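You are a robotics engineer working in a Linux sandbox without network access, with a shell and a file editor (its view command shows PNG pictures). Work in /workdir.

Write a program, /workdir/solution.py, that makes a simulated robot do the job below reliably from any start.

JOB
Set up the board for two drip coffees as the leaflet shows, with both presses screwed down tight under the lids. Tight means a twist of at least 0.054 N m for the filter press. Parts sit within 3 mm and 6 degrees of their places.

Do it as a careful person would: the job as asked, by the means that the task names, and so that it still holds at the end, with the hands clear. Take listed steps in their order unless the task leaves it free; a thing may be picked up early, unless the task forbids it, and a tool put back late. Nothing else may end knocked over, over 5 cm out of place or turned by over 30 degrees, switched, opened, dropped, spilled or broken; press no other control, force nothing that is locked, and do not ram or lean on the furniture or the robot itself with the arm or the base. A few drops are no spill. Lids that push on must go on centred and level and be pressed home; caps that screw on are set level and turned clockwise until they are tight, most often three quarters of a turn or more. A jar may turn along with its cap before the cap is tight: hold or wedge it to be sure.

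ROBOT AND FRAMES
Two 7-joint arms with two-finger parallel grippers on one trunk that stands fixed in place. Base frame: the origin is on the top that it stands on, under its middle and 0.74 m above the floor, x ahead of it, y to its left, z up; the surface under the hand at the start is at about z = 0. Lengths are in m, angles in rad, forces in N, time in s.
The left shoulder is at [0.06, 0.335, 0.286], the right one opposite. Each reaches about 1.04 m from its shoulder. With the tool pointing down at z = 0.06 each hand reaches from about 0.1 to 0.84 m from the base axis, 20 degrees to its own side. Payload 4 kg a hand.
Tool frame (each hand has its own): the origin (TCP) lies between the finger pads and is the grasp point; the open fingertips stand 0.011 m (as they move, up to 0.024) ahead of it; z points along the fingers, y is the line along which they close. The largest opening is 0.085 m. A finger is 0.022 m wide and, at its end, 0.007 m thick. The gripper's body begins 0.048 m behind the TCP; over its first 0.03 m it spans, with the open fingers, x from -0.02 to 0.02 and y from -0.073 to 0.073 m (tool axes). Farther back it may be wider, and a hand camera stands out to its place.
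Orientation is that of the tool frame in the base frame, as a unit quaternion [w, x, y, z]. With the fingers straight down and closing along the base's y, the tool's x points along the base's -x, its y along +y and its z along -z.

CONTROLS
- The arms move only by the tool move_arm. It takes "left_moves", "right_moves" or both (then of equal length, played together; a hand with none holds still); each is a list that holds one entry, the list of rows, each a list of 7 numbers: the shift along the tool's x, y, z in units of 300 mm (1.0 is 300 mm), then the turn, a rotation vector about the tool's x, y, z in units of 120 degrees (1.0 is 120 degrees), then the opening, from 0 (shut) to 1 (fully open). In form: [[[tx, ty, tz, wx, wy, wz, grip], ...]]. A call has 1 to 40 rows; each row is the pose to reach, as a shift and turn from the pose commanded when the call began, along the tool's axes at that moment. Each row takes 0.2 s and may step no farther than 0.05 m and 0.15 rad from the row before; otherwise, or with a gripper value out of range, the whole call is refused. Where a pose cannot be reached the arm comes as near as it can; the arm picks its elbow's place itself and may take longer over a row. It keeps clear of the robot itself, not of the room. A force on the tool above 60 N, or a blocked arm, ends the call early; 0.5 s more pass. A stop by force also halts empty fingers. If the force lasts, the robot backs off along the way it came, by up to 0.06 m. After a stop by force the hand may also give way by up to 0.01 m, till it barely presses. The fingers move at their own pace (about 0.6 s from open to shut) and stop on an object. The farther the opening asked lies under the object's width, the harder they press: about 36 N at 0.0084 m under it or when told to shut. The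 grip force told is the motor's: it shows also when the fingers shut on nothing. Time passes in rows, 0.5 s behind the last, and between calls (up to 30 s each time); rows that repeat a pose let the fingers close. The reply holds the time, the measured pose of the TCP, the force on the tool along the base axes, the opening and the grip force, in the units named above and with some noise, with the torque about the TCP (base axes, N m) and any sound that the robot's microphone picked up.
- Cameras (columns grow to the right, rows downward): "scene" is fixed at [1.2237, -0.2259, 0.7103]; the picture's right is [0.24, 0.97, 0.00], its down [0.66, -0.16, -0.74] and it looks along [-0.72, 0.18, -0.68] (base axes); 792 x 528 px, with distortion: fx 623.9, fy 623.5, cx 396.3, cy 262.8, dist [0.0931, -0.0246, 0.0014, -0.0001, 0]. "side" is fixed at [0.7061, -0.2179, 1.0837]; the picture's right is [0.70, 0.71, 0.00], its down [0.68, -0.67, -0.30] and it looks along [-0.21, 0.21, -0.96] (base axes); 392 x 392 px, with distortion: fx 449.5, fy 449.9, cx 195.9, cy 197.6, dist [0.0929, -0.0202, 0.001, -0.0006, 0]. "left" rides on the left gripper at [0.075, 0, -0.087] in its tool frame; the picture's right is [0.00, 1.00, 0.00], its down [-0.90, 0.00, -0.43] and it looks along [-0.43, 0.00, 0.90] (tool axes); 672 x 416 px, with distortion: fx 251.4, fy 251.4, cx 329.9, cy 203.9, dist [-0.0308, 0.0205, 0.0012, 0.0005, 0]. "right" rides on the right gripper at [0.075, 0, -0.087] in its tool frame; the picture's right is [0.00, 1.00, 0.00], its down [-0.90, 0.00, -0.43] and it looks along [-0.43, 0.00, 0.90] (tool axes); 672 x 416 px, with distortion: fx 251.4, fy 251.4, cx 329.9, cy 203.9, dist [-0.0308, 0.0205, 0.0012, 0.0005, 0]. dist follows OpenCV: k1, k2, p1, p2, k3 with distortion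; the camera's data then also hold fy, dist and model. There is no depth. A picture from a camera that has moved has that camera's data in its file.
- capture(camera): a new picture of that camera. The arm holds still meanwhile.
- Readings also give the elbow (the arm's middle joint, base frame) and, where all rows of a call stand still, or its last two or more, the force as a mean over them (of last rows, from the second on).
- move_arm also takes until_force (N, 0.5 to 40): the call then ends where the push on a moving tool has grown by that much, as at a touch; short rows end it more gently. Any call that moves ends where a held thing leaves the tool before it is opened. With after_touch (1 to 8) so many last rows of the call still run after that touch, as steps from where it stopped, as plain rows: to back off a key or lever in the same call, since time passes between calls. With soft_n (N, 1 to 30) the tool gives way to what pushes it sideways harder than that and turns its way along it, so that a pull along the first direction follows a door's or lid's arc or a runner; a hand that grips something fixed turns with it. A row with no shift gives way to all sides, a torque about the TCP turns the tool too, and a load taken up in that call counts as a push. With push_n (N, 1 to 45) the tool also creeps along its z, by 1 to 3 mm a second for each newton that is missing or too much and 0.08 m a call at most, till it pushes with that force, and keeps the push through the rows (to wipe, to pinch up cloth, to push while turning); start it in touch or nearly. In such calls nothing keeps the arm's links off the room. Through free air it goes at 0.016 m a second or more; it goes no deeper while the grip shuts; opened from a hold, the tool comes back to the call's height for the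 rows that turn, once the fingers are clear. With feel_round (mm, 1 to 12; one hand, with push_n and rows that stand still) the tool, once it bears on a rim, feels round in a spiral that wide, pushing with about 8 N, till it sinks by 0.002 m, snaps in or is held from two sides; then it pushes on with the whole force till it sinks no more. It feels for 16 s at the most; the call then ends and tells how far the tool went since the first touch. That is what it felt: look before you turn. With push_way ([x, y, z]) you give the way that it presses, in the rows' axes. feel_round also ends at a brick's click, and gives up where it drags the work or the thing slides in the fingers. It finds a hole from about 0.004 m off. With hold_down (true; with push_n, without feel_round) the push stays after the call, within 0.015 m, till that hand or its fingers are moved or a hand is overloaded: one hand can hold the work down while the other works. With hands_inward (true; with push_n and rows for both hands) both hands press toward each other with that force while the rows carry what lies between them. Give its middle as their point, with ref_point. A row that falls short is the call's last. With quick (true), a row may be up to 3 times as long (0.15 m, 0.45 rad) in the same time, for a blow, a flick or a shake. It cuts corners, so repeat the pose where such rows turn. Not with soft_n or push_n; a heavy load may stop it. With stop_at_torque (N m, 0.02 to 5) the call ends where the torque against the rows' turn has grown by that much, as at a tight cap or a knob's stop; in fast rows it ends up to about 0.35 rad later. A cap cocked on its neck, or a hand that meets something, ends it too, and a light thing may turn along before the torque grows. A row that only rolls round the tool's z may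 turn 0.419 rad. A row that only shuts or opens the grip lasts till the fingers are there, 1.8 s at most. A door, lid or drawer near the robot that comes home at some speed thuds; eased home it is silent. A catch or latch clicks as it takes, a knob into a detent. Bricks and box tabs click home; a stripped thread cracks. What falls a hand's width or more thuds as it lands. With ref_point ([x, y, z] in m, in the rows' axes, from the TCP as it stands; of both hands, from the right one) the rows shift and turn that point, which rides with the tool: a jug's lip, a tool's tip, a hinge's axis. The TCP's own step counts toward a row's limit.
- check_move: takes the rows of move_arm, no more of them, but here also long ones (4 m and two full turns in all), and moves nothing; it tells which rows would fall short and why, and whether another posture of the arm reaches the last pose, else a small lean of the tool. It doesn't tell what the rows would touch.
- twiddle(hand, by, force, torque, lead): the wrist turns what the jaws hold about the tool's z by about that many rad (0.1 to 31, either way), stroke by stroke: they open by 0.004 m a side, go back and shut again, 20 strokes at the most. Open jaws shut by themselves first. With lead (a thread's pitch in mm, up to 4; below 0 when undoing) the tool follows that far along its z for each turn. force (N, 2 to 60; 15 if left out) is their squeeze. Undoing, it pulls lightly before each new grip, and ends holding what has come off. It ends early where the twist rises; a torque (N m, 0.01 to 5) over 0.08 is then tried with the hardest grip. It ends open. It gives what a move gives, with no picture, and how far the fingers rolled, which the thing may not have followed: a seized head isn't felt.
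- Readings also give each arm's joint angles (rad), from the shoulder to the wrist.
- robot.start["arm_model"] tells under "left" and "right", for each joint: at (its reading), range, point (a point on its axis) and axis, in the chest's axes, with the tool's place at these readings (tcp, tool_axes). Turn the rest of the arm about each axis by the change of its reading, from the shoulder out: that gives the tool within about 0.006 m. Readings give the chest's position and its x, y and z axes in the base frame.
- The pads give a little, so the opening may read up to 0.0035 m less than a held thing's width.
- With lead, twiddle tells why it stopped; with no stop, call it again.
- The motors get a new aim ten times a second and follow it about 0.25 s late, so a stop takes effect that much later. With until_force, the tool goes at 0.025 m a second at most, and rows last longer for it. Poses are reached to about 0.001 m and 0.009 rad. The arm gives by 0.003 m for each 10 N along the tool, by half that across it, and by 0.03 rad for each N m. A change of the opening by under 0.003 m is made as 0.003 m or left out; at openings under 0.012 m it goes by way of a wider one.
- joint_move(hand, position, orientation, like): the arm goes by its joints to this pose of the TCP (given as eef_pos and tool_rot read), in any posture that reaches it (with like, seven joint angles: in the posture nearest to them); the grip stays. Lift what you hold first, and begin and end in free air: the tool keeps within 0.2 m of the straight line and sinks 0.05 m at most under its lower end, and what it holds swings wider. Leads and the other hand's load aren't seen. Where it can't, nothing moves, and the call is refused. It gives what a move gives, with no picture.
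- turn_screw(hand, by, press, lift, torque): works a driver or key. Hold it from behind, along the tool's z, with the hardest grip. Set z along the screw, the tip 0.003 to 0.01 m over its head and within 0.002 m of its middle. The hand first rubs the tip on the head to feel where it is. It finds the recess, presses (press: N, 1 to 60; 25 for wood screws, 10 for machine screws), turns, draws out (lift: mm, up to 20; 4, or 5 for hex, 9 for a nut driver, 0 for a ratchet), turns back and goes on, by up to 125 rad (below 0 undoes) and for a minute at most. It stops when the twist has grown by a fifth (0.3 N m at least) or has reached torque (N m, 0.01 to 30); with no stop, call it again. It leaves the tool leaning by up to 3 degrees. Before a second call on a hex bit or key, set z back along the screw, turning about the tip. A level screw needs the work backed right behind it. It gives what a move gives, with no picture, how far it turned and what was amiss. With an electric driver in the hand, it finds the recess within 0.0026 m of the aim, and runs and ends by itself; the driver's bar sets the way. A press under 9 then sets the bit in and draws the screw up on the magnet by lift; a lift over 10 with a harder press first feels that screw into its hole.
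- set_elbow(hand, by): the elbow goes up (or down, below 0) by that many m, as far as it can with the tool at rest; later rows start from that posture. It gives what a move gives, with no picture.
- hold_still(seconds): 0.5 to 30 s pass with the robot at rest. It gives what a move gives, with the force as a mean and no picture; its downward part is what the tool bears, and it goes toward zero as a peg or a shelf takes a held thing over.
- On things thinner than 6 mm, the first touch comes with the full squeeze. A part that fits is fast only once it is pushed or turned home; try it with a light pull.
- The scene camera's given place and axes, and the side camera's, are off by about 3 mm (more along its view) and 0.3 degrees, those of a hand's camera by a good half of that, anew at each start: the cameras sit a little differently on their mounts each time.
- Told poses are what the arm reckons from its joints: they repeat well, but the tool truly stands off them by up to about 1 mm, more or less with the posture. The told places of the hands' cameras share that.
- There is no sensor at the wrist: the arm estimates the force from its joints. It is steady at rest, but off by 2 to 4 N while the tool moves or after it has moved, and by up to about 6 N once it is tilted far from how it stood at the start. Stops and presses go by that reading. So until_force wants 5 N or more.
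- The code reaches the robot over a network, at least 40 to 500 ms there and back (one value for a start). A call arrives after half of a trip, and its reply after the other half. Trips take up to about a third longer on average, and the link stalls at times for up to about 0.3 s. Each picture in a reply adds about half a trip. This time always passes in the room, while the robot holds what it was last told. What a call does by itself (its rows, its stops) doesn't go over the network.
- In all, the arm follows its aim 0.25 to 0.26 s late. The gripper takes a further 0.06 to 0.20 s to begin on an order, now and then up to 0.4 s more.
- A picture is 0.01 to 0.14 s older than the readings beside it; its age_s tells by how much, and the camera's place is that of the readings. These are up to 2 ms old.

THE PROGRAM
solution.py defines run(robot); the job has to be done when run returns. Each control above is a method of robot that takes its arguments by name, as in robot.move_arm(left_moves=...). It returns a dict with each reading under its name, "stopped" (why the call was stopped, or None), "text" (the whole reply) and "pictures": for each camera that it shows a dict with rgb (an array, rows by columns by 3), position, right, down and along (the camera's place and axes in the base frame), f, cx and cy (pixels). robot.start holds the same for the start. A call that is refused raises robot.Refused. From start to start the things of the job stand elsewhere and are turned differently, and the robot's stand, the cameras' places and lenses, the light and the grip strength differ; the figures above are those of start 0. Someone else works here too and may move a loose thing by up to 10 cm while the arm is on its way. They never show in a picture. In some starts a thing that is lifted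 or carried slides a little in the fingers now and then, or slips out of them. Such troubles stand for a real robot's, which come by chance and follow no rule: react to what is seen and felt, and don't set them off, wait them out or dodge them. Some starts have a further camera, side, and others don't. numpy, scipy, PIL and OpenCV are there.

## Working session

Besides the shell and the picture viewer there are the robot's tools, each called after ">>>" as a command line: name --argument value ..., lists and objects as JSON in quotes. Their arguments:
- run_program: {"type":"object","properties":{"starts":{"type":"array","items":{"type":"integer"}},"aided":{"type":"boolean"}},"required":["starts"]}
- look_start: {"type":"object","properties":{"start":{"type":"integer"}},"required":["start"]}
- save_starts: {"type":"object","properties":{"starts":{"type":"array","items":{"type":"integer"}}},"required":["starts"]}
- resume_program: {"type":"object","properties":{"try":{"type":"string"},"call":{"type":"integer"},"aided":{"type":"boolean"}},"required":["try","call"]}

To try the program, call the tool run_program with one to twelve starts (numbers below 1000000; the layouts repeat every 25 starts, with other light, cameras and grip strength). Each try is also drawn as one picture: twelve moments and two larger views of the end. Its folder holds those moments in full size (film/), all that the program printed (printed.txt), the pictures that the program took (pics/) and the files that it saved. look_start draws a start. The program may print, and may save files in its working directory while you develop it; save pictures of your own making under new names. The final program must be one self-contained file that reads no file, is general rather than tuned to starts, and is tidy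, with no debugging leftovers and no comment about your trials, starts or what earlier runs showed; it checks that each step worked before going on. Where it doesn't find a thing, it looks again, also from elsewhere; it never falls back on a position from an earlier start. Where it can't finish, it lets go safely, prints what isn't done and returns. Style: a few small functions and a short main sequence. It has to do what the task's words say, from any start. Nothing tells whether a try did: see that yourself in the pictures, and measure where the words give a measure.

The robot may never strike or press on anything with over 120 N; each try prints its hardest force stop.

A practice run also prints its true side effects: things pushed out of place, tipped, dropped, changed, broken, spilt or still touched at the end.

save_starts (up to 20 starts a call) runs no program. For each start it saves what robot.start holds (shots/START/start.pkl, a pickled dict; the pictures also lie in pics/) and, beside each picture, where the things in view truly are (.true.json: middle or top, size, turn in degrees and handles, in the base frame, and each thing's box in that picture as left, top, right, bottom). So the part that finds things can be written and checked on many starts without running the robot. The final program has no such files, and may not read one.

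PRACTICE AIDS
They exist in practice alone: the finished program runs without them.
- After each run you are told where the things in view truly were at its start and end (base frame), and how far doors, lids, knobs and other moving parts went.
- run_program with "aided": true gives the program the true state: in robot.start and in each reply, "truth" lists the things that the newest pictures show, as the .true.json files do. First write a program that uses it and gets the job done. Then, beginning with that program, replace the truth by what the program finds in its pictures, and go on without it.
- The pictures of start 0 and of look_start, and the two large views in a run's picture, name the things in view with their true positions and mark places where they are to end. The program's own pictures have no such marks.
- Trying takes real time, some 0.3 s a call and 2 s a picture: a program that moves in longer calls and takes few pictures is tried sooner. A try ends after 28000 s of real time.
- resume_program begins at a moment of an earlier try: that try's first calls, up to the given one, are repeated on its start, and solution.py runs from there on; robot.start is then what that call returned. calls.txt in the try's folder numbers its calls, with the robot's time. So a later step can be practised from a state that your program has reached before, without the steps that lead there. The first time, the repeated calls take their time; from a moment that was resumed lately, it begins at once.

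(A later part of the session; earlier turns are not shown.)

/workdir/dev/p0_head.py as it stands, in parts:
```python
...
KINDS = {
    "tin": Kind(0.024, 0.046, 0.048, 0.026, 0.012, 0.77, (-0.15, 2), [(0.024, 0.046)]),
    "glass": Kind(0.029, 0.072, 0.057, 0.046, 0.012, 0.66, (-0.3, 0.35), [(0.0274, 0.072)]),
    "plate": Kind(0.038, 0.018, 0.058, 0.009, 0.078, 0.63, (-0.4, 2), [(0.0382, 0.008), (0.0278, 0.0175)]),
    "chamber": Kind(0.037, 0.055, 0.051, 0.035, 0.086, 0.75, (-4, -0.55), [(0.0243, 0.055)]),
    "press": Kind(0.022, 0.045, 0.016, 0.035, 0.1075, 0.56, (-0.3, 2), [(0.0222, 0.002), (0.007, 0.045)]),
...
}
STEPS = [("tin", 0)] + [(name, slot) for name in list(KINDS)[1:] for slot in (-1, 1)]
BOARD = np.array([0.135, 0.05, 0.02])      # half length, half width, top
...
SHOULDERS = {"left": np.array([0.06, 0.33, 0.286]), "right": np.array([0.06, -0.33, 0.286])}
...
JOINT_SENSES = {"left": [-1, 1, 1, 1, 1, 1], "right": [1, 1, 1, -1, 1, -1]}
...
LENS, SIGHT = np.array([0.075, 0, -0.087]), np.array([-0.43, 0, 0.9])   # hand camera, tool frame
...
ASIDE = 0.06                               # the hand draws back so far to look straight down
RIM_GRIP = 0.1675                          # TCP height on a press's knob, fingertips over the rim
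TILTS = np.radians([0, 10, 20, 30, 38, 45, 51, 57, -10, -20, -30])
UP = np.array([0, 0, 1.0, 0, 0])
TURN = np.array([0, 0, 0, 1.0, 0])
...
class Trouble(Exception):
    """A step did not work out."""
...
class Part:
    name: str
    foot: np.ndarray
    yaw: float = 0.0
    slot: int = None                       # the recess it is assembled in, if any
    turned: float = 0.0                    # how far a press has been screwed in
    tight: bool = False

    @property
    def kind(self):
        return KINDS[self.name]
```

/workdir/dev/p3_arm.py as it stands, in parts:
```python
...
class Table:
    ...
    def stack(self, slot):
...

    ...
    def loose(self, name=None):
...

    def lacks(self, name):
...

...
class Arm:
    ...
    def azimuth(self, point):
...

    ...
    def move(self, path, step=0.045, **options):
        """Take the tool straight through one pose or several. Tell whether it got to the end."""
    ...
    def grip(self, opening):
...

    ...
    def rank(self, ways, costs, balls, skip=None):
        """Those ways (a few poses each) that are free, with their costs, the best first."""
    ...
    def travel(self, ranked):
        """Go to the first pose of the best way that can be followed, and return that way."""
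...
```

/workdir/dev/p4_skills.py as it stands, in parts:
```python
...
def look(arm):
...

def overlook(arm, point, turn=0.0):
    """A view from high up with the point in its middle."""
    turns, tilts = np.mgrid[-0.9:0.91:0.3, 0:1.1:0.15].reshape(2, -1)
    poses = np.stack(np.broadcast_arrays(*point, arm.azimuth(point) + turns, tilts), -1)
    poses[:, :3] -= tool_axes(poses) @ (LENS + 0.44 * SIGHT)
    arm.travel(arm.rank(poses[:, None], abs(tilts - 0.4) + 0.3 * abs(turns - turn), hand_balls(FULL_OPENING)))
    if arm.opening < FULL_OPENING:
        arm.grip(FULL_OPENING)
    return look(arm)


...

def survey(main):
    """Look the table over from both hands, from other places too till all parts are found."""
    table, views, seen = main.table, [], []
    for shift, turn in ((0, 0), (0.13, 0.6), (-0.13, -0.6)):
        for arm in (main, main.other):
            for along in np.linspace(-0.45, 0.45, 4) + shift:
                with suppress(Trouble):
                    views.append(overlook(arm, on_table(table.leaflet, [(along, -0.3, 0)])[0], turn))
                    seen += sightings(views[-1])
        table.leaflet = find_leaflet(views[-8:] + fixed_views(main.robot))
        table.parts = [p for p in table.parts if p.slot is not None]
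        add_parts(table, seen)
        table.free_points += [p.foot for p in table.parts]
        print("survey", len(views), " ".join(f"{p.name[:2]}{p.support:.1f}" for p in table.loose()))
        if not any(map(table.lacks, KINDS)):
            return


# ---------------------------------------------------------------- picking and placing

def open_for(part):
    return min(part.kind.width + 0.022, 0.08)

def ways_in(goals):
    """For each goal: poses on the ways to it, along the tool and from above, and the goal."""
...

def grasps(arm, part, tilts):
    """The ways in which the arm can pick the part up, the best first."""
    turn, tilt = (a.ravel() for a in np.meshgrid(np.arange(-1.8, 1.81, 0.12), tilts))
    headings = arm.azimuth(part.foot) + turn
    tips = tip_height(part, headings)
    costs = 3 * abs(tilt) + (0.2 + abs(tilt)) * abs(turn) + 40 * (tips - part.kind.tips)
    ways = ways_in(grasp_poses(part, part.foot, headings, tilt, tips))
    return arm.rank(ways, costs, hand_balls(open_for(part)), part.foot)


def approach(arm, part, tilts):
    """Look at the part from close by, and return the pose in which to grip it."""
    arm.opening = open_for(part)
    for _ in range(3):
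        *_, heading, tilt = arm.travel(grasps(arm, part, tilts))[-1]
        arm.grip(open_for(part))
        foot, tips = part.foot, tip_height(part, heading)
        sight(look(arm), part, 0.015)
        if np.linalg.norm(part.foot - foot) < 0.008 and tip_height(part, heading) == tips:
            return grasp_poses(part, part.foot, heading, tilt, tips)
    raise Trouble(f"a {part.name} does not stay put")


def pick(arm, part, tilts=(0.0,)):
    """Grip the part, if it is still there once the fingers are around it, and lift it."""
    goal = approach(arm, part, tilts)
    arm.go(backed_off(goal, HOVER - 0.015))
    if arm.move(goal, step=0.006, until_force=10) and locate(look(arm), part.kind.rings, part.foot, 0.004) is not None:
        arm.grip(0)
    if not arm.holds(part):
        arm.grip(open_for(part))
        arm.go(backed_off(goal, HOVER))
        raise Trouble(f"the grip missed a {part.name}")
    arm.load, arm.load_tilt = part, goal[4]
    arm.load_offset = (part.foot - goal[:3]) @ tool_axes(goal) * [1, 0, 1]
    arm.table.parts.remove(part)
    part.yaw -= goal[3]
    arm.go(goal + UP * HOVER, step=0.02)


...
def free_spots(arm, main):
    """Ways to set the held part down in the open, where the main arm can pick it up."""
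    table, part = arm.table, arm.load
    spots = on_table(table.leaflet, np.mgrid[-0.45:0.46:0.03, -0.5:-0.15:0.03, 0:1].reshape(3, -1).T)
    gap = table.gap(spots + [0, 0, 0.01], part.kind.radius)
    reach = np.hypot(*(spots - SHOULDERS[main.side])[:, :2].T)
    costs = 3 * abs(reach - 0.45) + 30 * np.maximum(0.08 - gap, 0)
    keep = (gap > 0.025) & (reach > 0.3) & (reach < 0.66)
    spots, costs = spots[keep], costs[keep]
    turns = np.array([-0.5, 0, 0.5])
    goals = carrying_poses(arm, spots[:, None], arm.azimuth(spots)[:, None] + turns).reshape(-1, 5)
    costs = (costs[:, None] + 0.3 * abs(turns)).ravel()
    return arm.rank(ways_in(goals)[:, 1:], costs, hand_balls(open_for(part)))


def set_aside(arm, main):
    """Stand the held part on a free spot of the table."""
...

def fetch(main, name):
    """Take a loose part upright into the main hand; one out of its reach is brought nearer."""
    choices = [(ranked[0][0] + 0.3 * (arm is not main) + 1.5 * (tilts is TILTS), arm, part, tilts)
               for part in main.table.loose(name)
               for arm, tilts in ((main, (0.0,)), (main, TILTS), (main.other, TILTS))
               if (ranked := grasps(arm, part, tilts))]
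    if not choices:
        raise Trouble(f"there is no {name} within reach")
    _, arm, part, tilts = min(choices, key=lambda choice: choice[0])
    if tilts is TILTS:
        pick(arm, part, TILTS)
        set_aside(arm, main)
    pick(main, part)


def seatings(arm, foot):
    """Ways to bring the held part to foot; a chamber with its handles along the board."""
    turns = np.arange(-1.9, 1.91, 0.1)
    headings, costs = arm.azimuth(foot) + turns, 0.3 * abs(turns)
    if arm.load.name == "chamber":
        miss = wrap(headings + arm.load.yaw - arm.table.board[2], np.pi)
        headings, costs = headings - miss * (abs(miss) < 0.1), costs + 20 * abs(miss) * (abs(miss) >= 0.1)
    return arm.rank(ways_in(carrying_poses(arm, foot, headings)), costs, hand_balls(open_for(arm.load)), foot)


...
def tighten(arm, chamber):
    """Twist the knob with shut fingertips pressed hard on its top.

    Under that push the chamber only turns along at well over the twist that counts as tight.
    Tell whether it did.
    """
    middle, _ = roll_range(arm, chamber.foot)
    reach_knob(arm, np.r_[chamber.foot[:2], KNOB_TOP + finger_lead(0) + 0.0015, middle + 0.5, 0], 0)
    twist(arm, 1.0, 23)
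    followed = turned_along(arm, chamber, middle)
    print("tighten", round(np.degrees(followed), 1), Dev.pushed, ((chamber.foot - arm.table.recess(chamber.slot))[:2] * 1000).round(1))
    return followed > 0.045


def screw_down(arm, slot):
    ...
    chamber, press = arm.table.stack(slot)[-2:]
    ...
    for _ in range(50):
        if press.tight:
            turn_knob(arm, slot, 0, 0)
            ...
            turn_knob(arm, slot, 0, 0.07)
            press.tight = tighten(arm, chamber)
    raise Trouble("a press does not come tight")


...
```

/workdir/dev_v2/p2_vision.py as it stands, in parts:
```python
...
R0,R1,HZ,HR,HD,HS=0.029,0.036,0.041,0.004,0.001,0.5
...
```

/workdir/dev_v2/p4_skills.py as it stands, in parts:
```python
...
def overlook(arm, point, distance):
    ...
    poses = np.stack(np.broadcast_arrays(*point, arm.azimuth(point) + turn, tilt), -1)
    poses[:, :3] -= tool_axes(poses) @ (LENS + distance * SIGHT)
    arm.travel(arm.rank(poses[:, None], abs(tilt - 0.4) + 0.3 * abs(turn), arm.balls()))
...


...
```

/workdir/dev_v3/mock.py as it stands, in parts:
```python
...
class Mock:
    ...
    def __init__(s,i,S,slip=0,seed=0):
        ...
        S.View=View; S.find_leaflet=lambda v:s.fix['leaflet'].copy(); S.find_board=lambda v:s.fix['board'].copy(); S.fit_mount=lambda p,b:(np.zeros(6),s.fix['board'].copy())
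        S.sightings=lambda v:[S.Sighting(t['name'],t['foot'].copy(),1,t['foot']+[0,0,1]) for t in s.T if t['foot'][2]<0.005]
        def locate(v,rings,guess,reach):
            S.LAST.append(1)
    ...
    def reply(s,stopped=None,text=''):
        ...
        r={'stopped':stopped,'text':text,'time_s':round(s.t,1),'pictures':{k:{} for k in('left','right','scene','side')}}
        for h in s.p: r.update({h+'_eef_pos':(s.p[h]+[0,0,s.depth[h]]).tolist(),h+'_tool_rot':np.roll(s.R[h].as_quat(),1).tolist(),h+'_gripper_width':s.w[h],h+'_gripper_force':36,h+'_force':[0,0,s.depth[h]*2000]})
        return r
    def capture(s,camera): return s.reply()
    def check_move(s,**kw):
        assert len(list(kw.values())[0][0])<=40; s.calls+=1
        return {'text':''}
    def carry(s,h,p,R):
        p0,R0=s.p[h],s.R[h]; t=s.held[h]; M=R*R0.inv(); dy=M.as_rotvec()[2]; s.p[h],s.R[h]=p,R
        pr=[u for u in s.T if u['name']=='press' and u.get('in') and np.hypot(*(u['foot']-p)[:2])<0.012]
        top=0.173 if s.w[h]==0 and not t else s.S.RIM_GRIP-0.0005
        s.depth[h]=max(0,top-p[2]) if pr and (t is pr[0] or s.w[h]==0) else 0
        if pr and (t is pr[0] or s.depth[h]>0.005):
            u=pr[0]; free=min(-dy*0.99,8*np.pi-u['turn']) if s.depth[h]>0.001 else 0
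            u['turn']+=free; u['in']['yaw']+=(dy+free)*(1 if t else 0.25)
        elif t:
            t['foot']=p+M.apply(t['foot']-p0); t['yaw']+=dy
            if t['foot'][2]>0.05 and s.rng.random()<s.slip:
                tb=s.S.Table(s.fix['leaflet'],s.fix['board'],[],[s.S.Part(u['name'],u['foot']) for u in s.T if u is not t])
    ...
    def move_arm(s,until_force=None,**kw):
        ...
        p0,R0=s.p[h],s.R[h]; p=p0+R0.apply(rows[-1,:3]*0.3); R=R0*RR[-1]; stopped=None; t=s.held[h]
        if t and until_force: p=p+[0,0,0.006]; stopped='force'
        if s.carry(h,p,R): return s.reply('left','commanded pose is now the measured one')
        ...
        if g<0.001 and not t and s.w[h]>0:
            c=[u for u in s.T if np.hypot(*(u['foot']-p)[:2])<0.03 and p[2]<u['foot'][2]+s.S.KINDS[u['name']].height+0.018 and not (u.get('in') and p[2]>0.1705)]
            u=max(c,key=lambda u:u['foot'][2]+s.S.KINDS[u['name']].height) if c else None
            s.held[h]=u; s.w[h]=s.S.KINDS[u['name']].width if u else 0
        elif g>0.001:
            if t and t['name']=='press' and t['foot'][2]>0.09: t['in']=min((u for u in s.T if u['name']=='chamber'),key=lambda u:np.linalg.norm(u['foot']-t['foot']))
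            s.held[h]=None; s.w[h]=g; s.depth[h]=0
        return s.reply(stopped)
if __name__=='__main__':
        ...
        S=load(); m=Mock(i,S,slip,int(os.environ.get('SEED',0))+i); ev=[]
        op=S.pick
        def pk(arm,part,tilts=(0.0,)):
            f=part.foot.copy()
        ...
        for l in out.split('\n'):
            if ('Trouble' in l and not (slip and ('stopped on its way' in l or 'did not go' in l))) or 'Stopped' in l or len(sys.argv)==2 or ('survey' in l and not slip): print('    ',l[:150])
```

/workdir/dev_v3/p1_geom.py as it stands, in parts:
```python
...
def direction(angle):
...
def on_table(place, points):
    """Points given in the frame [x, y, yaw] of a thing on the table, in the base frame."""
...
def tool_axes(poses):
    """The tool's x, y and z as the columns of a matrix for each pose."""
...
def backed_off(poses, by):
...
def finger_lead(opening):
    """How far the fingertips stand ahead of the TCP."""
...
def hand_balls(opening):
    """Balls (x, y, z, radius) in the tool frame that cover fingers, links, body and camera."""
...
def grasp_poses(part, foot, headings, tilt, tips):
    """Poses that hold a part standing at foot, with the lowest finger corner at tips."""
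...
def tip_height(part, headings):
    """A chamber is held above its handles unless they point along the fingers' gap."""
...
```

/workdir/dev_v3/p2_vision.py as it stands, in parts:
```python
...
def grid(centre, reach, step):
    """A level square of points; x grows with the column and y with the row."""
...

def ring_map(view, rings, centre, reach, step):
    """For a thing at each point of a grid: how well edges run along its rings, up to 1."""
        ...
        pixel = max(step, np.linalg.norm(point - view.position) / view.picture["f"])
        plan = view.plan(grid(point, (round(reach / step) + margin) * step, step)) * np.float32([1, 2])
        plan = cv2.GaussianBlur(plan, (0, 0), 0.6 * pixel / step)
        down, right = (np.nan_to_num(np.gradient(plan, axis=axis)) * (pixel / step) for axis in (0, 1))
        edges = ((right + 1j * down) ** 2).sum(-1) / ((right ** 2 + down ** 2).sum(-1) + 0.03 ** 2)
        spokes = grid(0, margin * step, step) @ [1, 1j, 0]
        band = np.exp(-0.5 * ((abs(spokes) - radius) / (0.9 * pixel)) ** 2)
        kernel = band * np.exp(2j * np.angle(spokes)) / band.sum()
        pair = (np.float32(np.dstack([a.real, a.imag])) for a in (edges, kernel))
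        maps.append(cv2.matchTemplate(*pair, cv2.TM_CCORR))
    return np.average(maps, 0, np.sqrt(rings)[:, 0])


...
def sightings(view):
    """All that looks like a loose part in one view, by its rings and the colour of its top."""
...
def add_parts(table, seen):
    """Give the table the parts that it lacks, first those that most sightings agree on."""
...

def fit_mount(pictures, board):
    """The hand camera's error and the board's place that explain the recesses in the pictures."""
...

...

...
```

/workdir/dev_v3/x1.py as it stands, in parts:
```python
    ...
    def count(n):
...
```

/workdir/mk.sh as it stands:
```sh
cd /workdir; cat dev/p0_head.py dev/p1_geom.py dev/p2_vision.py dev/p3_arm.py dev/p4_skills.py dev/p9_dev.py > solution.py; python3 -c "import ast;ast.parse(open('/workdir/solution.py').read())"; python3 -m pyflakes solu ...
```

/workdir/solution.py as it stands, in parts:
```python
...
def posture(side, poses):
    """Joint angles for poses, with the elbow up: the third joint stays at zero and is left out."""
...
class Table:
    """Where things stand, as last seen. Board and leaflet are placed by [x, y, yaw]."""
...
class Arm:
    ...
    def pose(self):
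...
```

```bash
cd /workdir && python3 - <<'E'
def sub(f,a,b,n=1):
    s=open(f).read(); assert s.count(a)>=1,(f,a); assert n!=1 or s.count(a)==1,(f,a,s.count(a)); open(f,'w').write(s.replace(a,b))
H,G,V,A,S=[f'dev/{x}.py' for x in('p0_head','p1_geom','p2_vision','p3_arm','p4_skills')]
sub(H,'STEPS = [','''# A part that has fallen over is gripped across the circle at the height waist. lean: of its axis
# from upright; turn: enough of that for it to settle on its foot; rings, sides: its edges.
Fall = namedtuple("Fall", "radius height width waist lean turn match rings sides")
FALLS = {
    "glass": Fall(0.047, 0.058, 0.0545, 0.04, 1.5, 1.35, 0.25, [(0.0225, 0), (0.022, 0.007), (0.028, 0.0725)],
                  [(0.0232, 0.004, 0.0282, 0.066)]),
    "press": Fall(0.045, 0.042, 0.0444, 0.001, 1.885, 1.35, 0.4, [(0.0215, 0.001), (0.005, 0.046)],
                  [(0.0045, 0.012, 0.0045, 0.029), (0.0073, 0.036, 0.0073, 0.043)]),
    "lid": Fall(0.029, 0.045, 0.0564, 0.007, 2.25, 1.5, 0.45, [(0.02, 0), (0.0286, 0.007)], []),
}
STEPS = [''')
sub(H,"UP = np.array","TILT_LIMITS = np.radians([-42, 60])\nUP = np.array")
sub(H,'''    foot: np.ndarray
    yaw: float = 0.0
''','''    foot: np.ndarray                       # of a fallen part: the point under its waist
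    yaw: float = 0.0                       # of a chamber's handles, or towards a fallen part's foot
    fallen: bool = False
''')
sub(H,"        return KINDS[self.name]","        return (FALLS if self.fallen else KINDS)[self.name]")
sub(V,'''def fit_mount(''','''def odd_spots(views, table):
    """Spots clear of all known things that look less green than their surroundings, plainest first."""
    spots, walls = on_table(table.leaflet, np.mgrid[-0.7:0.7:0.008, -0.65:0:0.008, 0:1].reshape(3, -1).T), table.walls()
    spots = spots[(table.gap(spots, 0.02) > 0) & (spots @ walls[:, :3].T < walls[:, 3]).all(1)]
    circle = direction(np.linspace(0, 2 * np.pi, 12, endpoint=False))
    inner, outer = (np.array([view.plan(spots[:, None] + radius * circle + [0, 0, 0.02])[..., 1] for view in views])
                    for radius in (0.008, 0.05))
    redness = np.ma.median(np.ma.masked_invalid(inner.mean(-1) - np.sort(outer)[..., 8]), 0).filled(0)
    spots = spots[np.argsort(-redness)]
    for _ in range(8):
        yield spots[0]
        spots = spots[np.linalg.norm(spots - spots[0], axis=1) > 0.05]


def fallen_edges(fall, places, eye):
    """Lines along the edges of a part that lies with its waist at x, y and its foot towards yaw."""
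    lines = [direction(np.linspace(0, 2 * np.pi, 17)) * radius + [0, 0, height] for radius, height in fall.rings]
    lines += [np.linspace((s * r0, 0, h0), (s * r1, 0, h1), 17) for r0, h0, r1, h1 in fall.sides for s in (-1, 1)]
    waist = places * [1, 1, 0] + [0, 0, fall.width / 2 * np.sin(fall.lean)]
    axis = np.cos(fall.lean) * UP[:3] - np.sin(fall.lean) * direction(places[:, 2])
    across = np.cross(axis, waist - eye)
    across /= np.linalg.norm(across, axis=1, keepdims=True)
    axes = np.stack([across, np.cross(axis, across), axis], 1)
    return (waist - fall.waist * axis)[:, None, None] + np.array(lines) @ axes[:, None]


def edge_match(view, lines, blur):
    """How well the picture's edges run along each line, up to 1."""
    edges = cv2.GaussianBlur(edge_field(view.image, 1), (0, 0), blur)
    pixels = np.float32(view.pixels(lines))
    pieces = np.diff(pixels, axis=2) @ [1, 1j] + 1e-6
    middles = (pixels[:, :, 1:] + pixels[:, :, :-1]).reshape(len(lines), -1, 2) / 2
    seen = (cv2.remap(edges, middles, None, cv2.INTER_LINEAR) @ [1, 1j]).reshape(pieces.shape)
    return -(seen * pieces.conj() ** 2 / abs(pieces)).real.sum(-1) / abs(pieces).sum(-1)


def find_fallen(views, name, spot):
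    """The best fit of a fallen part near a spot in close views, and by how much it beats the bar."""
    fall, yaws = FALLS[name], np.arange(0, 2 * np.pi, np.pi / 12)[:, None, None]
    places = (grid(spot, 0.024, 0.006) + direction(yaws) * (KINDS[name].height / 2 - fall.waist)
              + yaws[..., None] * UP[:3])
    steps = np.mgrid[-1:2, -1:2, -30:31:30].reshape(3, -1).T
    for gap in 0.006 * 0.7 ** np.arange(5):
        places = np.unique(places.reshape(-1, 3), axis=0)
        matches = np.mean([edge_match(view, fallen_edges(fall, places, view.position), 500 * gap)
                           for view in views], 0)
        scores = 0.7 * matches.mean(1) + 0.3 * matches.min(1)
        best = places[np.argsort(-scores)[:150]]
        places = best[:, None] + steps * gap / 3
    print("fallen", name, spot.round(3), best[0].round(3), scores.max().round(2), matches[scores.argmax()].round(2))
    return scores.max() - fall.match, Part(name, best[0] * [1, 1, 0], best[0, 2], fallen=True)


def fit_mount(''')
sub(V,'''def ring_map(''','''def edge_field(image, pixel):
    """Edges as vectors at twice their normal's angle, up to 1 long; pixel: the picture's, in cells."""
    image = cv2.GaussianBlur(image * np.float32([1, 2]), (0, 0), 0.6 * pixel)
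    down, right = np.nan_to_num(np.gradient(image, axis=(0, 1))) * pixel
    edges = ((right + 1j * down) ** 2).sum(-1) / ((right ** 2 + down ** 2).sum(-1) + 0.03 ** 2)
    return np.float32(np.dstack([edges.real, edges.imag]))


def ring_map(''')
sub(V,'''        plan = view.plan(grid(point, (round(reach / step) + margin) * step, step)) * np.float32([1, 2])
        plan = cv2.GaussianBlur(plan, (0, 0), 0.6 * pixel / step)
        down, right = (np.nan_to_num(np.gradient(plan, axis=axis)) * (pixel / step) for axis in (0, 1))
        edges = ((right + 1j * down) ** 2).sum(-1) / ((right ** 2 + down ** 2).sum(-1) + 0.03 ** 2)
''','''        edges = edge_field(view.plan(grid(point, (round(reach / step) + margin) * step, step)), pixel / step)
''')
sub(V,'''        pair = (np.float32(np.dstack([a.real, a.imag])) for a in (edges, kernel))
        maps.append(cv2.matchTemplate(*pair, cv2.TM_CCORR))
''','''        maps.append(cv2.matchTemplate(edges, np.float32(np.dstack([kernel.real, kernel.imag])), cv2.TM_CCORR))
''')
sub(S,'''def overlook(arm, point, turn=0.0):
    """A view from high up with the point in its middle."""''','''def overlook(arm, point, turn=0.0, distance=0.44):
    """A view from above with the point in its middle."""''')
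sub(S,"(LENS + 0.44 * SIGHT)","(LENS + distance * SIGHT)")
sub(S,'''def survey(main):
    """Look the table over from both hands, from other places too till all parts are found."""''','''def inspect(main, spot):
    """Look at a spot from close by for a part that the table lacks, standing or fallen over."""
    table = main.table
    arm = min(main, main.other, key=lambda arm: abs(np.linalg.norm(spot - SHOULDERS[arm.side]) - 0.6))
    views = [overlook(arm, spot, turn, 0.26) for turn in (-0.8, 0, 0.8)]
    add_parts(table, [s for view in views for s in sightings(view)])
    fits = [find_fallen(views, name, spot) for name in FALLS if table.lacks(name)]
    margin, part = max(fits, key=lambda fit: fit[0], default=(0, None))
    if margin > 0 and table.gap(part.foot, 0.005) > 0:
        table.parts.append(part)


def survey(main):
    """Look the table over from both hands; while parts lack, from other places and from close by."""''')
sub(S,'''        if not any(map(table.lacks, KINDS)):
            return
''','''        if not any(map(table.lacks, KINDS)):
            return
    for spot in odd_spots(views, table):
        if any(map(table.lacks, KINDS)):
            with suppress(Trouble):
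                inspect(main, spot)
    table.free_points += [p.foot for p in table.parts]
''')
sub(S,'''def grasps(arm, part, tilts):
    """The ways in which the arm can pick the part up, the best first."""
    turn, tilt = (a.ravel() for a in np.meshgrid(np.arange(-1.8, 1.81, 0.12), tilts))
    headings = arm.azimuth(part.foot) + turn
    tips = tip_height(part, headings)
    costs = 3 * abs(tilt) + (0.2 + abs(tilt)) * abs(turn) + 40 * (tips - part.kind.tips)
    ways = ways_in(grasp_poses(part, part.foot, headings, tilt, tips))
    return arm.rank(ways, costs, hand_balls(open_for(part)), part.foot)
''','''def standing_grasps(arm, part, tilts):
    """Poses that hold a standing part, and their costs."""
    turn, tilt = (a.ravel() for a in np.meshgrid(np.arange(-1.8, 1.81, 0.12), tilts))
    headings = arm.azimuth(part.foot) + turn
    tips = tip_height(part, headings)
    costs = 3 * abs(tilt) + (0.2 + abs(tilt)) * abs(turn) + 40 * (tips - part.kind.tips)
    return grasp_poses(part, part.foot, headings, tilt, tips), costs


def righting_tilt(fall, turn, tilt):
    """The tilt at which a fallen part will stand, and whether the tool can take it.

    The part is held at tilt, with its foot along the heading (turn 0) or against it (turn pi).
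    """
    tilt = tilt - fall.turn * np.cos(turn)
    return tilt, (TILT_LIMITS[0] < tilt) & (tilt < TILT_LIMITS[1])


def fallen_grasps(part):
    """Poses that hold a fallen part across its waist, and their costs."""
    fall = part.kind
    turn, tilt = (a.ravel() for a in np.meshgrid([0, np.pi], np.linspace(*TILT_LIMITS, 18)))
    waists = np.broadcast_arrays(*part.foot[:2], fall.width / 2 * np.sin(fall.lean), part.yaw + turn, tilt)
    end, able = righting_tilt(fall, turn, tilt)
    costs = np.where(able, 2 + abs(tilt + end - TILT_LIMITS.sum()), 5 + abs(tilt))
    return backed_off(np.stack(waists, -1), finger_lead(fall.width) - PAST_WAIST), costs


def grasps(arm, part, tilts):
    """The ways in which the arm can pick the part up, the best first."""
    goals, costs = fallen_grasps(part) if part.fallen else standing_grasps(arm, part, tilts)
    return arm.rank(ways_in(goals), costs, hand_balls(open_for(part)), part.foot)
''')
sub(H,"RIM_GRIP =","PAST_WAIST = 0.008                         # the fingertips reach so far past a fallen part's axis\nRIM_GRIP =")
sub(S,'''        *_, heading, tilt = arm.travel(grasps(arm, part, tilts))[-1]
        arm.grip(open_for(part))
''','''        *_, heading, tilt = goal = arm.travel(grasps(arm, part, tilts))[-1]
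        arm.grip(open_for(part))
        if part.fallen:
            return goal
''')
sub(S,'''    if arm.move(goal, step=0.006, until_force=10) and locate(look(arm), part.kind.rings, part.foot, 0.004) is not None:
        arm.grip(0)
''','''    if arm.move(goal, step=0.006, until_force=10) and (
            part.fallen or locate(look(arm), part.kind.rings, part.foot, 0.004) is not None):
        arm.grip(0)
''')
sub(S,"costs = 3 * abs(reach - 0.45) +","costs = 3 * abs(reach - (0.53 if part.fallen else 0.45)) +")
a=open(S).read(); i=a.index("def fetch("); j=a.index("def seatings(")
a=a[:i]+'''def stand_up(arm, part, main):
    """Set a fallen part on its foot, or else lay it down where that can be done."""
    pick(arm, part)
    fall = part.kind
    tilt, able = righting_tilt(fall, part.yaw, arm.load_tilt)
    if able:
        lean = fall.lean - fall.turn
        height = fall.waist * np.cos(lean) + fall.rings[0][0] * np.sin(lean)
        waist = UP[:3] * (finger_lead(fall.width) - PAST_WAIST)
        arm.load_tilt, arm.load_offset = tilt, waist - height * tool_axes(np.r_[0, 0, 0, 0, tilt])[2]
    set_aside(arm, main)
    part.fallen = not able
    print("stood", part.name, able, arm.side, arm.aim.round(2))


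def easiest(main, parts):
    """The arm, the part and the tilts for the easiest pick among these parts."""
    choices = [(ranked[0][0] + 0.3 * (arm is not main) + 1.5 * (tilts is TILTS), arm, part, tilts)
               for part in parts for arm, tilts in ((main, (0.0,)), (main, TILTS), (main.other, TILTS))
               if (ranked := grasps(arm, part, tilts))]
    if not choices:
        raise Trouble("the next part is not within sight and reach")
    return min(choices, key=lambda choice: choice[0])[1:]


def fetch(main, name):
    """Take a loose part upright into the main hand; one out of its reach is brought nearer."""
    arm, part, tilts = easiest(main, main.table.loose(name))
    for _ in range(3):
        if part.fallen:
            stand_up(arm, part, main)
            arm, part, tilts = easiest(main, [part])
    if part.fallen:
        raise Trouble(f"a fallen {name} can't be stood up")
    if tilts is TILTS:
        pick(arm, part, TILTS)
        set_aside(arm, main)
    pick(main, part)


'''+a[j:]
open(S,'w').write(a)
# cumulative following
sub(S,'''    Tell whether it did.
''','''    Return how far it did.
''')
sub(S,"    return followed > 0.045\n","    return followed\n")
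sub(S,"        if press.tight:","        if press.strained > 0.05:")
sub(S,"            press.tight = tighten(arm, chamber)","            press.strained += tighten(arm, chamber)")
sub(H,"    tight: bool = False\n","    strained: float = 0.0                  # how far it has taken its chamber along under a hard push\n")
E
grep -n "Part(" dev/p[0-4]*.py; sh mk.sh
```

```text
dev/p2_truth.py:22:                out[(n,*t['centre'][:2])]=Part(n,np.array([*t['centre'][:2],0.]),np.radians(t['yaw']))
dev/p2_vision.py:181:        table.parts.append(Part(best[0].name, np.mean([s.foot for s in best], 0) * [1, 1, 0]))
dev/p2_vision.py:235:    return scores.max() - fall.match, Part(name, best[0] * [1, 1, 0], best[0, 2], fallen=True)
```

```bash
cd /workdir && sed -i 's/def inspect(/def examine(/; s/inspect(main, spot)/examine(main, spot)/' dev/p4_skills.py && python3 - <<'E'
def sub(f,a,b,n=1):
    s=open(f).read(); assert s.count(a)>=1,(f,a); assert n!=1 or s.count(a)==1,(f,a,s.count(a)); open(f,'w').write(s.replace(a,b))
M='dev/mock.py'
sub(M,"        return r\n    def capture","""        for h in s.p:
            a=s.R[h].as_matrix(); hd=np.arctan2(a[0,1],-a[1,1]); pose=np.r_[s.p[h],hd,np.arctan2(a[:,2]@s.S.direction(hd),-a[2,2])]
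            r[h+'_joint angles']=np.insert(s.S.posture(h,pose[None])[0]*s.S.JOINT_SENSES[h],2,0).tolist()
        return r
    def topple(s,names):
        S=s.S
        for n in names:
            t=[u for u in s.T if u['name']==n][s.rng.integers(2)]
            tb=S.Table(s.fix['leaflet'],s.fix['board'],[],[S.Part(u['name'],u['foot'],fallen=u.get('fallen',False)) for u in s.T if u is not t])
            c=t['foot']+np.c_[s.rng.normal(size=(300,2))*np.linspace(0.05,0.15,300)[:,None],np.zeros(300)]
            rel=(c-s.fix['leaflet']*[1,1,0])@S.direction(s.fix['leaflet'][2]+np.pi/2)
            t['foot']=c[np.argmax((tb.gap(c,S.FALLS[n].radius)>0.0)&(rel<-0.1)&(rel>-0.56))]; t['fallen']=True; t['yaw']=s.rng.uniform(-np.pi,np.pi)
        S.odd_spots=lambda v,tb:[u['foot'].copy() for u in s.T if u.get('fallen')]
        def ff(v,name,spot):
            u=min(s.T,key=lambda u:np.linalg.norm(u['foot']-spot)); return (1 if u['name']==name else -1),S.Part(name,u['foot']*[1,1,0],u['yaw'],fallen=True)
        S.find_fallen=ff
    def capture""")
sub(M,"for t in s.T if t['foot'][2]<0.005]\n","for t in s.T if t['foot'][2]<0.005 and not t.get('fallen')]\n")
sub(M,"            t['foot']=p+M.apply(t['foot']-p0); t['yaw']+=dy\n","""            hd=lambda R:np.arctan2(R.as_matrix()[0,1],-R.as_matrix()[1,1])
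            t['foot']=p+M.apply(t['foot']-p0); t['yaw']+=hd(R)-hd(R0) if t.get('fallen') else dy
            if t.get('fallen'): t['axis']=M.apply(t['axis'])
""")
sub(M,"if t['foot'][2]>0.05 and s.rng","if t['foot'][2]>0.05 and not t.get('fallen') and s.rng")
sub(M,"            s.held[h]=u; s.w[h]=s.S.KINDS[u['name']].width if u else 0\n","""            s.held[h]=u; s.w[h]=s.S.KINDS[u['name']].width if u else 0
            if u and u.get('fallen'):
                f=s.S.FALLS[u['name']]; s.w[h]=f.width; u['foot']=u['foot']*[1,1,0]+[0,0,f.width/2*np.sin(f.lean)]; u['axis']=np.cos(f.lean)*np.r_[0,0,1]-np.sin(f.lean)*s.S.direction(u['yaw'])
""")
sub(M,"            s.held[h]=None; s.w[h]=g; s.depth[h]=0\n","""            if t and t.get('fallen'):
                lean=np.degrees(np.arccos(t['axis'][2])); print('RELEASE',t['name'],round(lean),t['foot'].round(3)); t['fallen']=lean>50; t['foot']=t['foot']*[1,1,0]
            s.held[h]=None; s.w[h]=g; s.depth[h]=0
""")
sub(M,"p=p+[0,0,0.006]; stopped","p=p+[0,0,0.012]; stopped")
sub(M,"        op=S.pick\n","""        if os.environ.get('FALL'): m.topple(os.environ['FALL'].split())
        op=S.pick
""")
sub(M,"or 'Stopped' in l or","or 'Stopped' in l or 'RELEASE' in l or")
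sub(M,"max(c,key=lambda u:u['foot'][2]+s.S.KINDS[u['name']].height) if c","max(c,key=lambda u:u['foot'][2]+s.S.KINDS[u['name']].height+u.get('fallen',0)) if c")
sub(M,"and p[2]<u['foot'][2]+s.S.KINDS[u['name']].height+0.018 and","and p[2]<u['foot'][2]+s.S.KINDS[u['name']].height+0.018+0.01*u.get('fallen',0) and")
E
sh mk.sh; cp solution.py /tmp/s1.py; mkdir -p /tmp/m1 /tmp/m2; (SOL=/tmp/s1.py python3 dev/mock.py 0 1 2 3 4 5 6 7 8 9 10 11 12 > /tmp/a.txt 2>&1 & SOL=/tmp/s1.py python3 dev/mock.py 13 14 15 16 17 18 19 20 21 22 23 24 > /tmp/b.txt 2>&1; wait); cut -c1-200 /tmp/a.txt /tmp/b.txt
```

```text
0 sim 1100 calls 958 4s gl:l10 pl:l-0 pl:l-0 pr:r30 li:r10 {'rroll3.8'} slips 0 done 11 [1440, 1440]
1 sim 1072 calls 938 4s gl:r10 ch:r30 pr:l-0 li:l20 {'rroll3.8'} slips 0 done 11 [1440, 1440]
2 sim 1031 calls 908 4s pl:l20 ch:r38 li:r10 {'lroll3.8'} slips 0 done 11 [1440, 1440]
3 sim 1095 calls 955 4s gl:l51 ch:r-0 pr:r-0 li:r10 {'lroll3.8'} slips 0 done 11 [1440, 1440]
4 sim 1085 calls 946 4s gl:r45 pl:r10 li:l-0 li:l20 {'rroll3.8'} slips 0 done 11 [1440, 1440]
5 sim 1105 calls 953 4s gl:l10 ch:r45 pr:l0 li:l30 {'rroll3.8'} slips 0 done 11 [1440, 1440]
6 sim 1131 calls 980 4s gl:l0 pl:r10 ch:r10 pr:l30 li:l0 li:r30 {'rroll3.8'} slips 0 done 11 [1440, 1440]
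7 sim 1119 calls 970 4s ti:r10 ch:r0 pr:r0 li:l10 li:l-30 {'lroll3.8'} slips 0 done 11 [1440, 1440]
8 sim 1162 calls 1004 4s gl:r51 pl:r0 pl:l30 ch:r10 li:r-0 li:l20 {'lroll3.8'} slips 0 done 11 [1440, 1440]
9 sim 1142 calls 982 6s gl:l0 gl:r10 ch:r20 pr:l-0 li:l-0 {'rroll3.8'} slips 0 done 11 [1440, 1440]
10 sim 1057 calls 922 4s pl:l-0 ch:l10 li:l30 {'rroll3.8'} slips 0 done 11 [1440, 1440]
11 sim 1075 calls 940 4s ti:l0 pl:l0 pr:l10 li:r20 {'rroll3.8'} slips 0 done 11 [1440, 1440]
12 sim 1068 calls 935 4s pl:r-0 pl:l10 pr:l10 li:r-0 {'lroll3.8'} slips 0 done 11 [1440, 1440]
13 sim 1069 calls 938 4s gl:r38 pl:l10 pr:r-0 li:l30 {'lroll3.8'} slips 0 done 11 [1440, 1440]
14 sim 1060 calls 929 3s ch:r20 pr:l20 li:l0 li:r30 {'rroll3.8'} slips 0 done 11 [1440, 1440]
15 sim 1200 calls 1033 4s ti:l-0 gl:l-0 pl:l0 ch:l-0 pr:l-0 li:l-0 li:r-10 {'rroll3.8', 'rroll2.5'} slips 0 done 11 [1440, 1440]
16 sim 1079 calls 937 4s ti:l0 pl:l0 ch:r45 pr:r20 {'rroll3.8'} slips 0 done 11 [1440, 1440]
17 sim 1042 calls 909 4s gl:r-0 pl:l-10 li:l-30 {'lroll3.8'} slips 0 done 11 [1440, 1440]
18 sim 1245 calls 1028 5s gl:l-0 gl:l-10 pl:l0 pr:l-0 li:l-0 {'rroll3.8'} slips 0 done 11 [1440, 1440]
19 sim 1074 calls 940 4s ti:l10 pl:r-0 ch:l51 li:r20 {'lroll3.8'} slips 0 done 11 [1440, 1440]
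20 sim 1107 calls 969 4s pl:r-0 pl:l38 ch:r30 pr:r-0 li:l10 {'lroll3.8'} slips 0 done 11 [1440, 1440]
21 sim 1211 calls 1035 5s gl:l-0 pl:r-10 pl:r10 li:l-0 li:l-0 {'rroll2.0', 'rroll3.8'} slips 0 done 11 [1440, 1440]
22 sim 1095 calls 956 4s gl:r10 pl:l0 ch:l0 pr:r30 li:r38 {'rroll3.8'} slips 0 done 11 [1440, 1440]
23 sim 1058 calls 927 3s gl:r10 ch:r30 pr:r38 li:l38 {'rroll3.8'} slips 0 done 11 [1440, 1440]
24 sim 1018 calls 896 4s gl:l30 pl:r10 {'rroll3.8'} slips 0 done 11 [1440, 1440]
```

```bash
cd /workdir && export FALL="glass lid press" SOL=/tmp/s1.py; (python3 dev/mock.py 0 1 2 3 4 5 6 7 8 9 10 11 12 > /tmp/a.txt 2>&1 & python3 dev/mock.py 13 14 15 16 17 18 19 20 21 22 23 24 > /tmp/b.txt 2>&1; wait); cat /tmp/a.txt /tmp/b.txt | cut -c1-160 | uniq -c | sed 's/^ *1 //' | grep -v "RELEASE.* \(9\|31\|43\) " | head -120
```

```text
0 sim 1391 calls 1188 6s pl:l0 pl:l-0 pr:r30 {'rroll3.8'} slips 0 done 11 [1440, 1440]
     RELEASE glass 86 [0.305 0.087 0.027]
     RELEASE press 108 [ 0.198 -0.045  0.021]
     RELEASE lid 129 [0.398 0.067 0.022]
     RELEASE lid 129 [0.153 0.101 0.022]
1 sim 1278 calls 1112 5s gl:l10 ch:r30 {'rroll3.8'} slips 0 done 11 [1440, 1440]
     RELEASE press 108 [0.46  0.067 0.021]
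     RELEASE lid 129 [0.46  0.067 0.022]
2 sim 1269 calls 1108 5s pl:l20 ch:r38 {'lroll3.8'} slips 0 done 11 [1440, 1440]
     RELEASE press 108 [0.237 0.019 0.021]
     RELEASE lid 129 [ 0.226 -0.163  0.022]
3 sim 1308 calls 1129 6s gl:l51 ch:r-0 pr:r0 {'lroll3.8'} slips 0 done 11 [1440, 1440]
     RELEASE lid 129 [ 0.375 -0.099  0.022]
4 sim 1064 calls 1221 7s  set() slips 0 done 2 [0, 0]
      8      Trouble: the next part is not within sight and reach
     Stopped, as there was too much trouble. Not done: glass, plate, plate, chamber, chamber, press, press, lid, lid
5 sim 1251 calls 1082 5s ch:r45 {'rroll3.8'} slips 0 done 11 [1440, 1440]
     RELEASE glass 86 [0.328 0.114 0.027]
6 sim 1896 calls 1892 7s gl:l0 pl:r10 ch:r10 pr:l30 li:l0 {'rroll3.8'} slips 0 done 10 [1440, 1440]
      8      Trouble: the next part is not within sight and reach
     Stopped, as there was too much trouble. Not done: lid
7 sim 1977 calls 1904 11s ti:r10 ch:r-0 pr:r-0 li:l10 {'lroll3.8'} slips 0 done 10 [1440, 1440]
     RELEASE glass 86 [ 0.546 -0.049  0.027]
     RELEASE press 108 [0.666 0.221 0.021]
      8      Trouble: the next part is not within sight and reach
     Stopped, as there was too much trouble. Not done: lid
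8 sim 1307 calls 1134 52s gl:r51 pl:r0 pl:l30 ch:r10 li:r-0 {'lroll3.8'} slips 0 done 11 [1440, 1440]
     RELEASE press 108 [ 0.428 -0.054  0.021]
      8      Trouble: the left arm finds no way
     Stopped, as there was too much trouble. Not done: lid
9 sim 267 calls 262 48s gl:r10 set() slips 0 done 3 [0, 0]
      8      Trouble: the right arm finds no way
     Stopped, as there was too much trouble. Not done: glass, plate, plate, chamber, chamber, press, press, lid, lid
10 sim 212 calls 234 54s  set() slips 0 done 3 [0, 0]
      8      Trouble: the right arm finds no way
     Stopped, as there was too much trouble. Not done: glass, plate, plate, chamber, chamber, press, press, lid, lid
11 sim 1639 calls 1631 8s ti:l0 set() slips 0 done 2 [0, 0]
      3      RELEASE glass 86 [0.096 0.138 0.027]
     Trouble: a fallen glass can't be stood up
      3      RELEASE glass 86 [0.096 0.138 0.027]
     Trouble: a fallen glass can't be stood up
      3      RELEASE glass 86 [0.096 0.138 0.027]
     Trouble: a fallen glass can't be stood up
      3      RELEASE glass 86 [0.096 0.138 0.027]
     Trouble: a fallen glass can't be stood up
      3      RELEASE glass 86 [0.096 0.138 0.027]
     Trouble: a fallen glass can't be stood up
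      3      RELEASE glass 86 [0.096 0.138 0.027]
     Trouble: a fallen glass can't be stood up
      3      RELEASE glass 86 [0.096 0.138 0.027]
     Trouble: a fallen glass can't be stood up
      3      RELEASE glass 86 [0.096 0.138 0.027]
     Trouble: a fallen glass can't be stood up
     Stopped, as there was too much trouble. Not done: glass, plate, plate, chamber, chamber, press, press, lid, lid
12 sim 1229 calls 1078 5s pl:r-0 pl:l10 {'lroll3.8'} slips 0 done 11 [1440, 1440]
     RELEASE glass 86 [0.568 0.21  0.027]
     RELEASE press 108 [0.568 0.21  0.021]
13 sim 1316 calls 1146 6s gl:r38 pl:l10 pr:r-0 li:l30 {'lroll3.8'} slips 0 done 11 [1440, 1440]
     RELEASE glass 86 [0.385 0.227 0.027]
14 sim 1260 calls 1099 5s ch:r20 li:l0 {'rroll3.8'} slips 0 done 11 [1440, 1440]
     RELEASE press 108 [0.4   0.049 0.021]
15 sim 1471 calls 1249 7s ti:l-0 gl:l0 pl:l-0 ch:l-0 pr:l-0 li:l0 {'rroll3.8', 'rroll2.5'} slips 0 done 11 [1440, 1440]
     RELEASE glass 86 [0.224 0.048 0.027]
     RELEASE lid 129 [ 0.31  -0.035  0.022]
16 sim 1329 calls 1148 5s ti:l-0 pl:l0 ch:r45 pr:r20 {'rroll3.8'} slips 0 done 11 [1440, 1440]
     RELEASE lid 129 [0.441 0.053 0.022]
17 sim 1217 calls 1248 8s  set() slips 0 done 2 [0, 0]
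      8      Trouble: the next part is not within sight and reach
     Stopped, as there was too much trouble. Not done: glass, plate, plate, chamber, chamber, press, press, lid, lid
18 sim 2908 calls 2476 22s gl:l-10 pl:l0 pr:l-0 {'rroll3.8'} slips 0 done 10 [1440, 1440]
      3      RELEASE lid 129 [0.072 0.135 0.022]
     Trouble: a fallen lid can't be stood up
      3      RELEASE lid 129 [0.072 0.135 0.022]
     Trouble: a fallen lid can't be stood up
      3      RELEASE lid 129 [0.072 0.135 0.022]
     Trouble: a fallen lid can't be stood up
      3      RELEASE lid 129 [0.072 0.135 0.022]
     Trouble: a fallen lid can't be stood up
      3      RELEASE lid 129 [0.072 0.135 0.022]
     Trouble: a fallen lid can't be stood up
      3      RELEASE lid 129 [0.072 0.135 0.022]
     Trouble: a fallen lid can't be stood up
      3      RELEASE lid 129 [0.072 0.135 0.022]
     Trouble: a fallen lid can't be stood up
      3      RELEASE lid 129 [0.072 0.135 0.022]
     Trouble: a fallen lid can't be stood up
     Stopped, as there was too much trouble. Not done: lid
19 sim 1866 calls 1860 7s ti:l10 pl:r-0 ch:l51 {'lroll3.8'} slips 0 done 10 [1440, 1440]
      8      Trouble: the next part is not within sight and reach
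     Stopped, as there was too much trouble. Not done: lid
20 sim 1329 calls 1148 5s pl:r-0 pl:l38 ch:r30 {'lroll3.8'} slips 0 done 11 [1440, 1440]
     RELEASE glass 86 [ 0.525 -0.053  0.027]
     RELEASE lid 129 [ 0.525 -0.053  0.022]
21 sim 1441 calls 1221 7s gl:r-10 pl:r-10 pl:r10 li:l0 {'rroll2.0', 'rroll3.8'} slips 0 done 11 [1440, 1440]
     RELEASE lid 129 [0.351 0.105 0.022]
22 sim 1084 calls 1262 7s  set() slips 0 done 2 [0, 0]
      8      Trouble: the next part is not within sight and reach
     Stopped, as there was too much trouble. Not done: glass, plate, plate, chamber, chamber, press, press, lid, lid
23 sim 1778 calls 1816 6s gl:r10 ch:r30 pr:r38 {'rroll3.8'} slips 0 done 10 [1440, 1440]
      8      Trouble: the next part is not within sight and reach
     Stopped, as there was too much trouble. Not done: lid
24 sim 1257 calls 1103 4s gl:l30 pl:r10 {'rroll3.8'} slips 0 done 11 [1440, 1440]
     RELEASE glass 86 [0.177 0.081 0.027]
     RELEASE press 108 [0.446 0.046 0.021]
```

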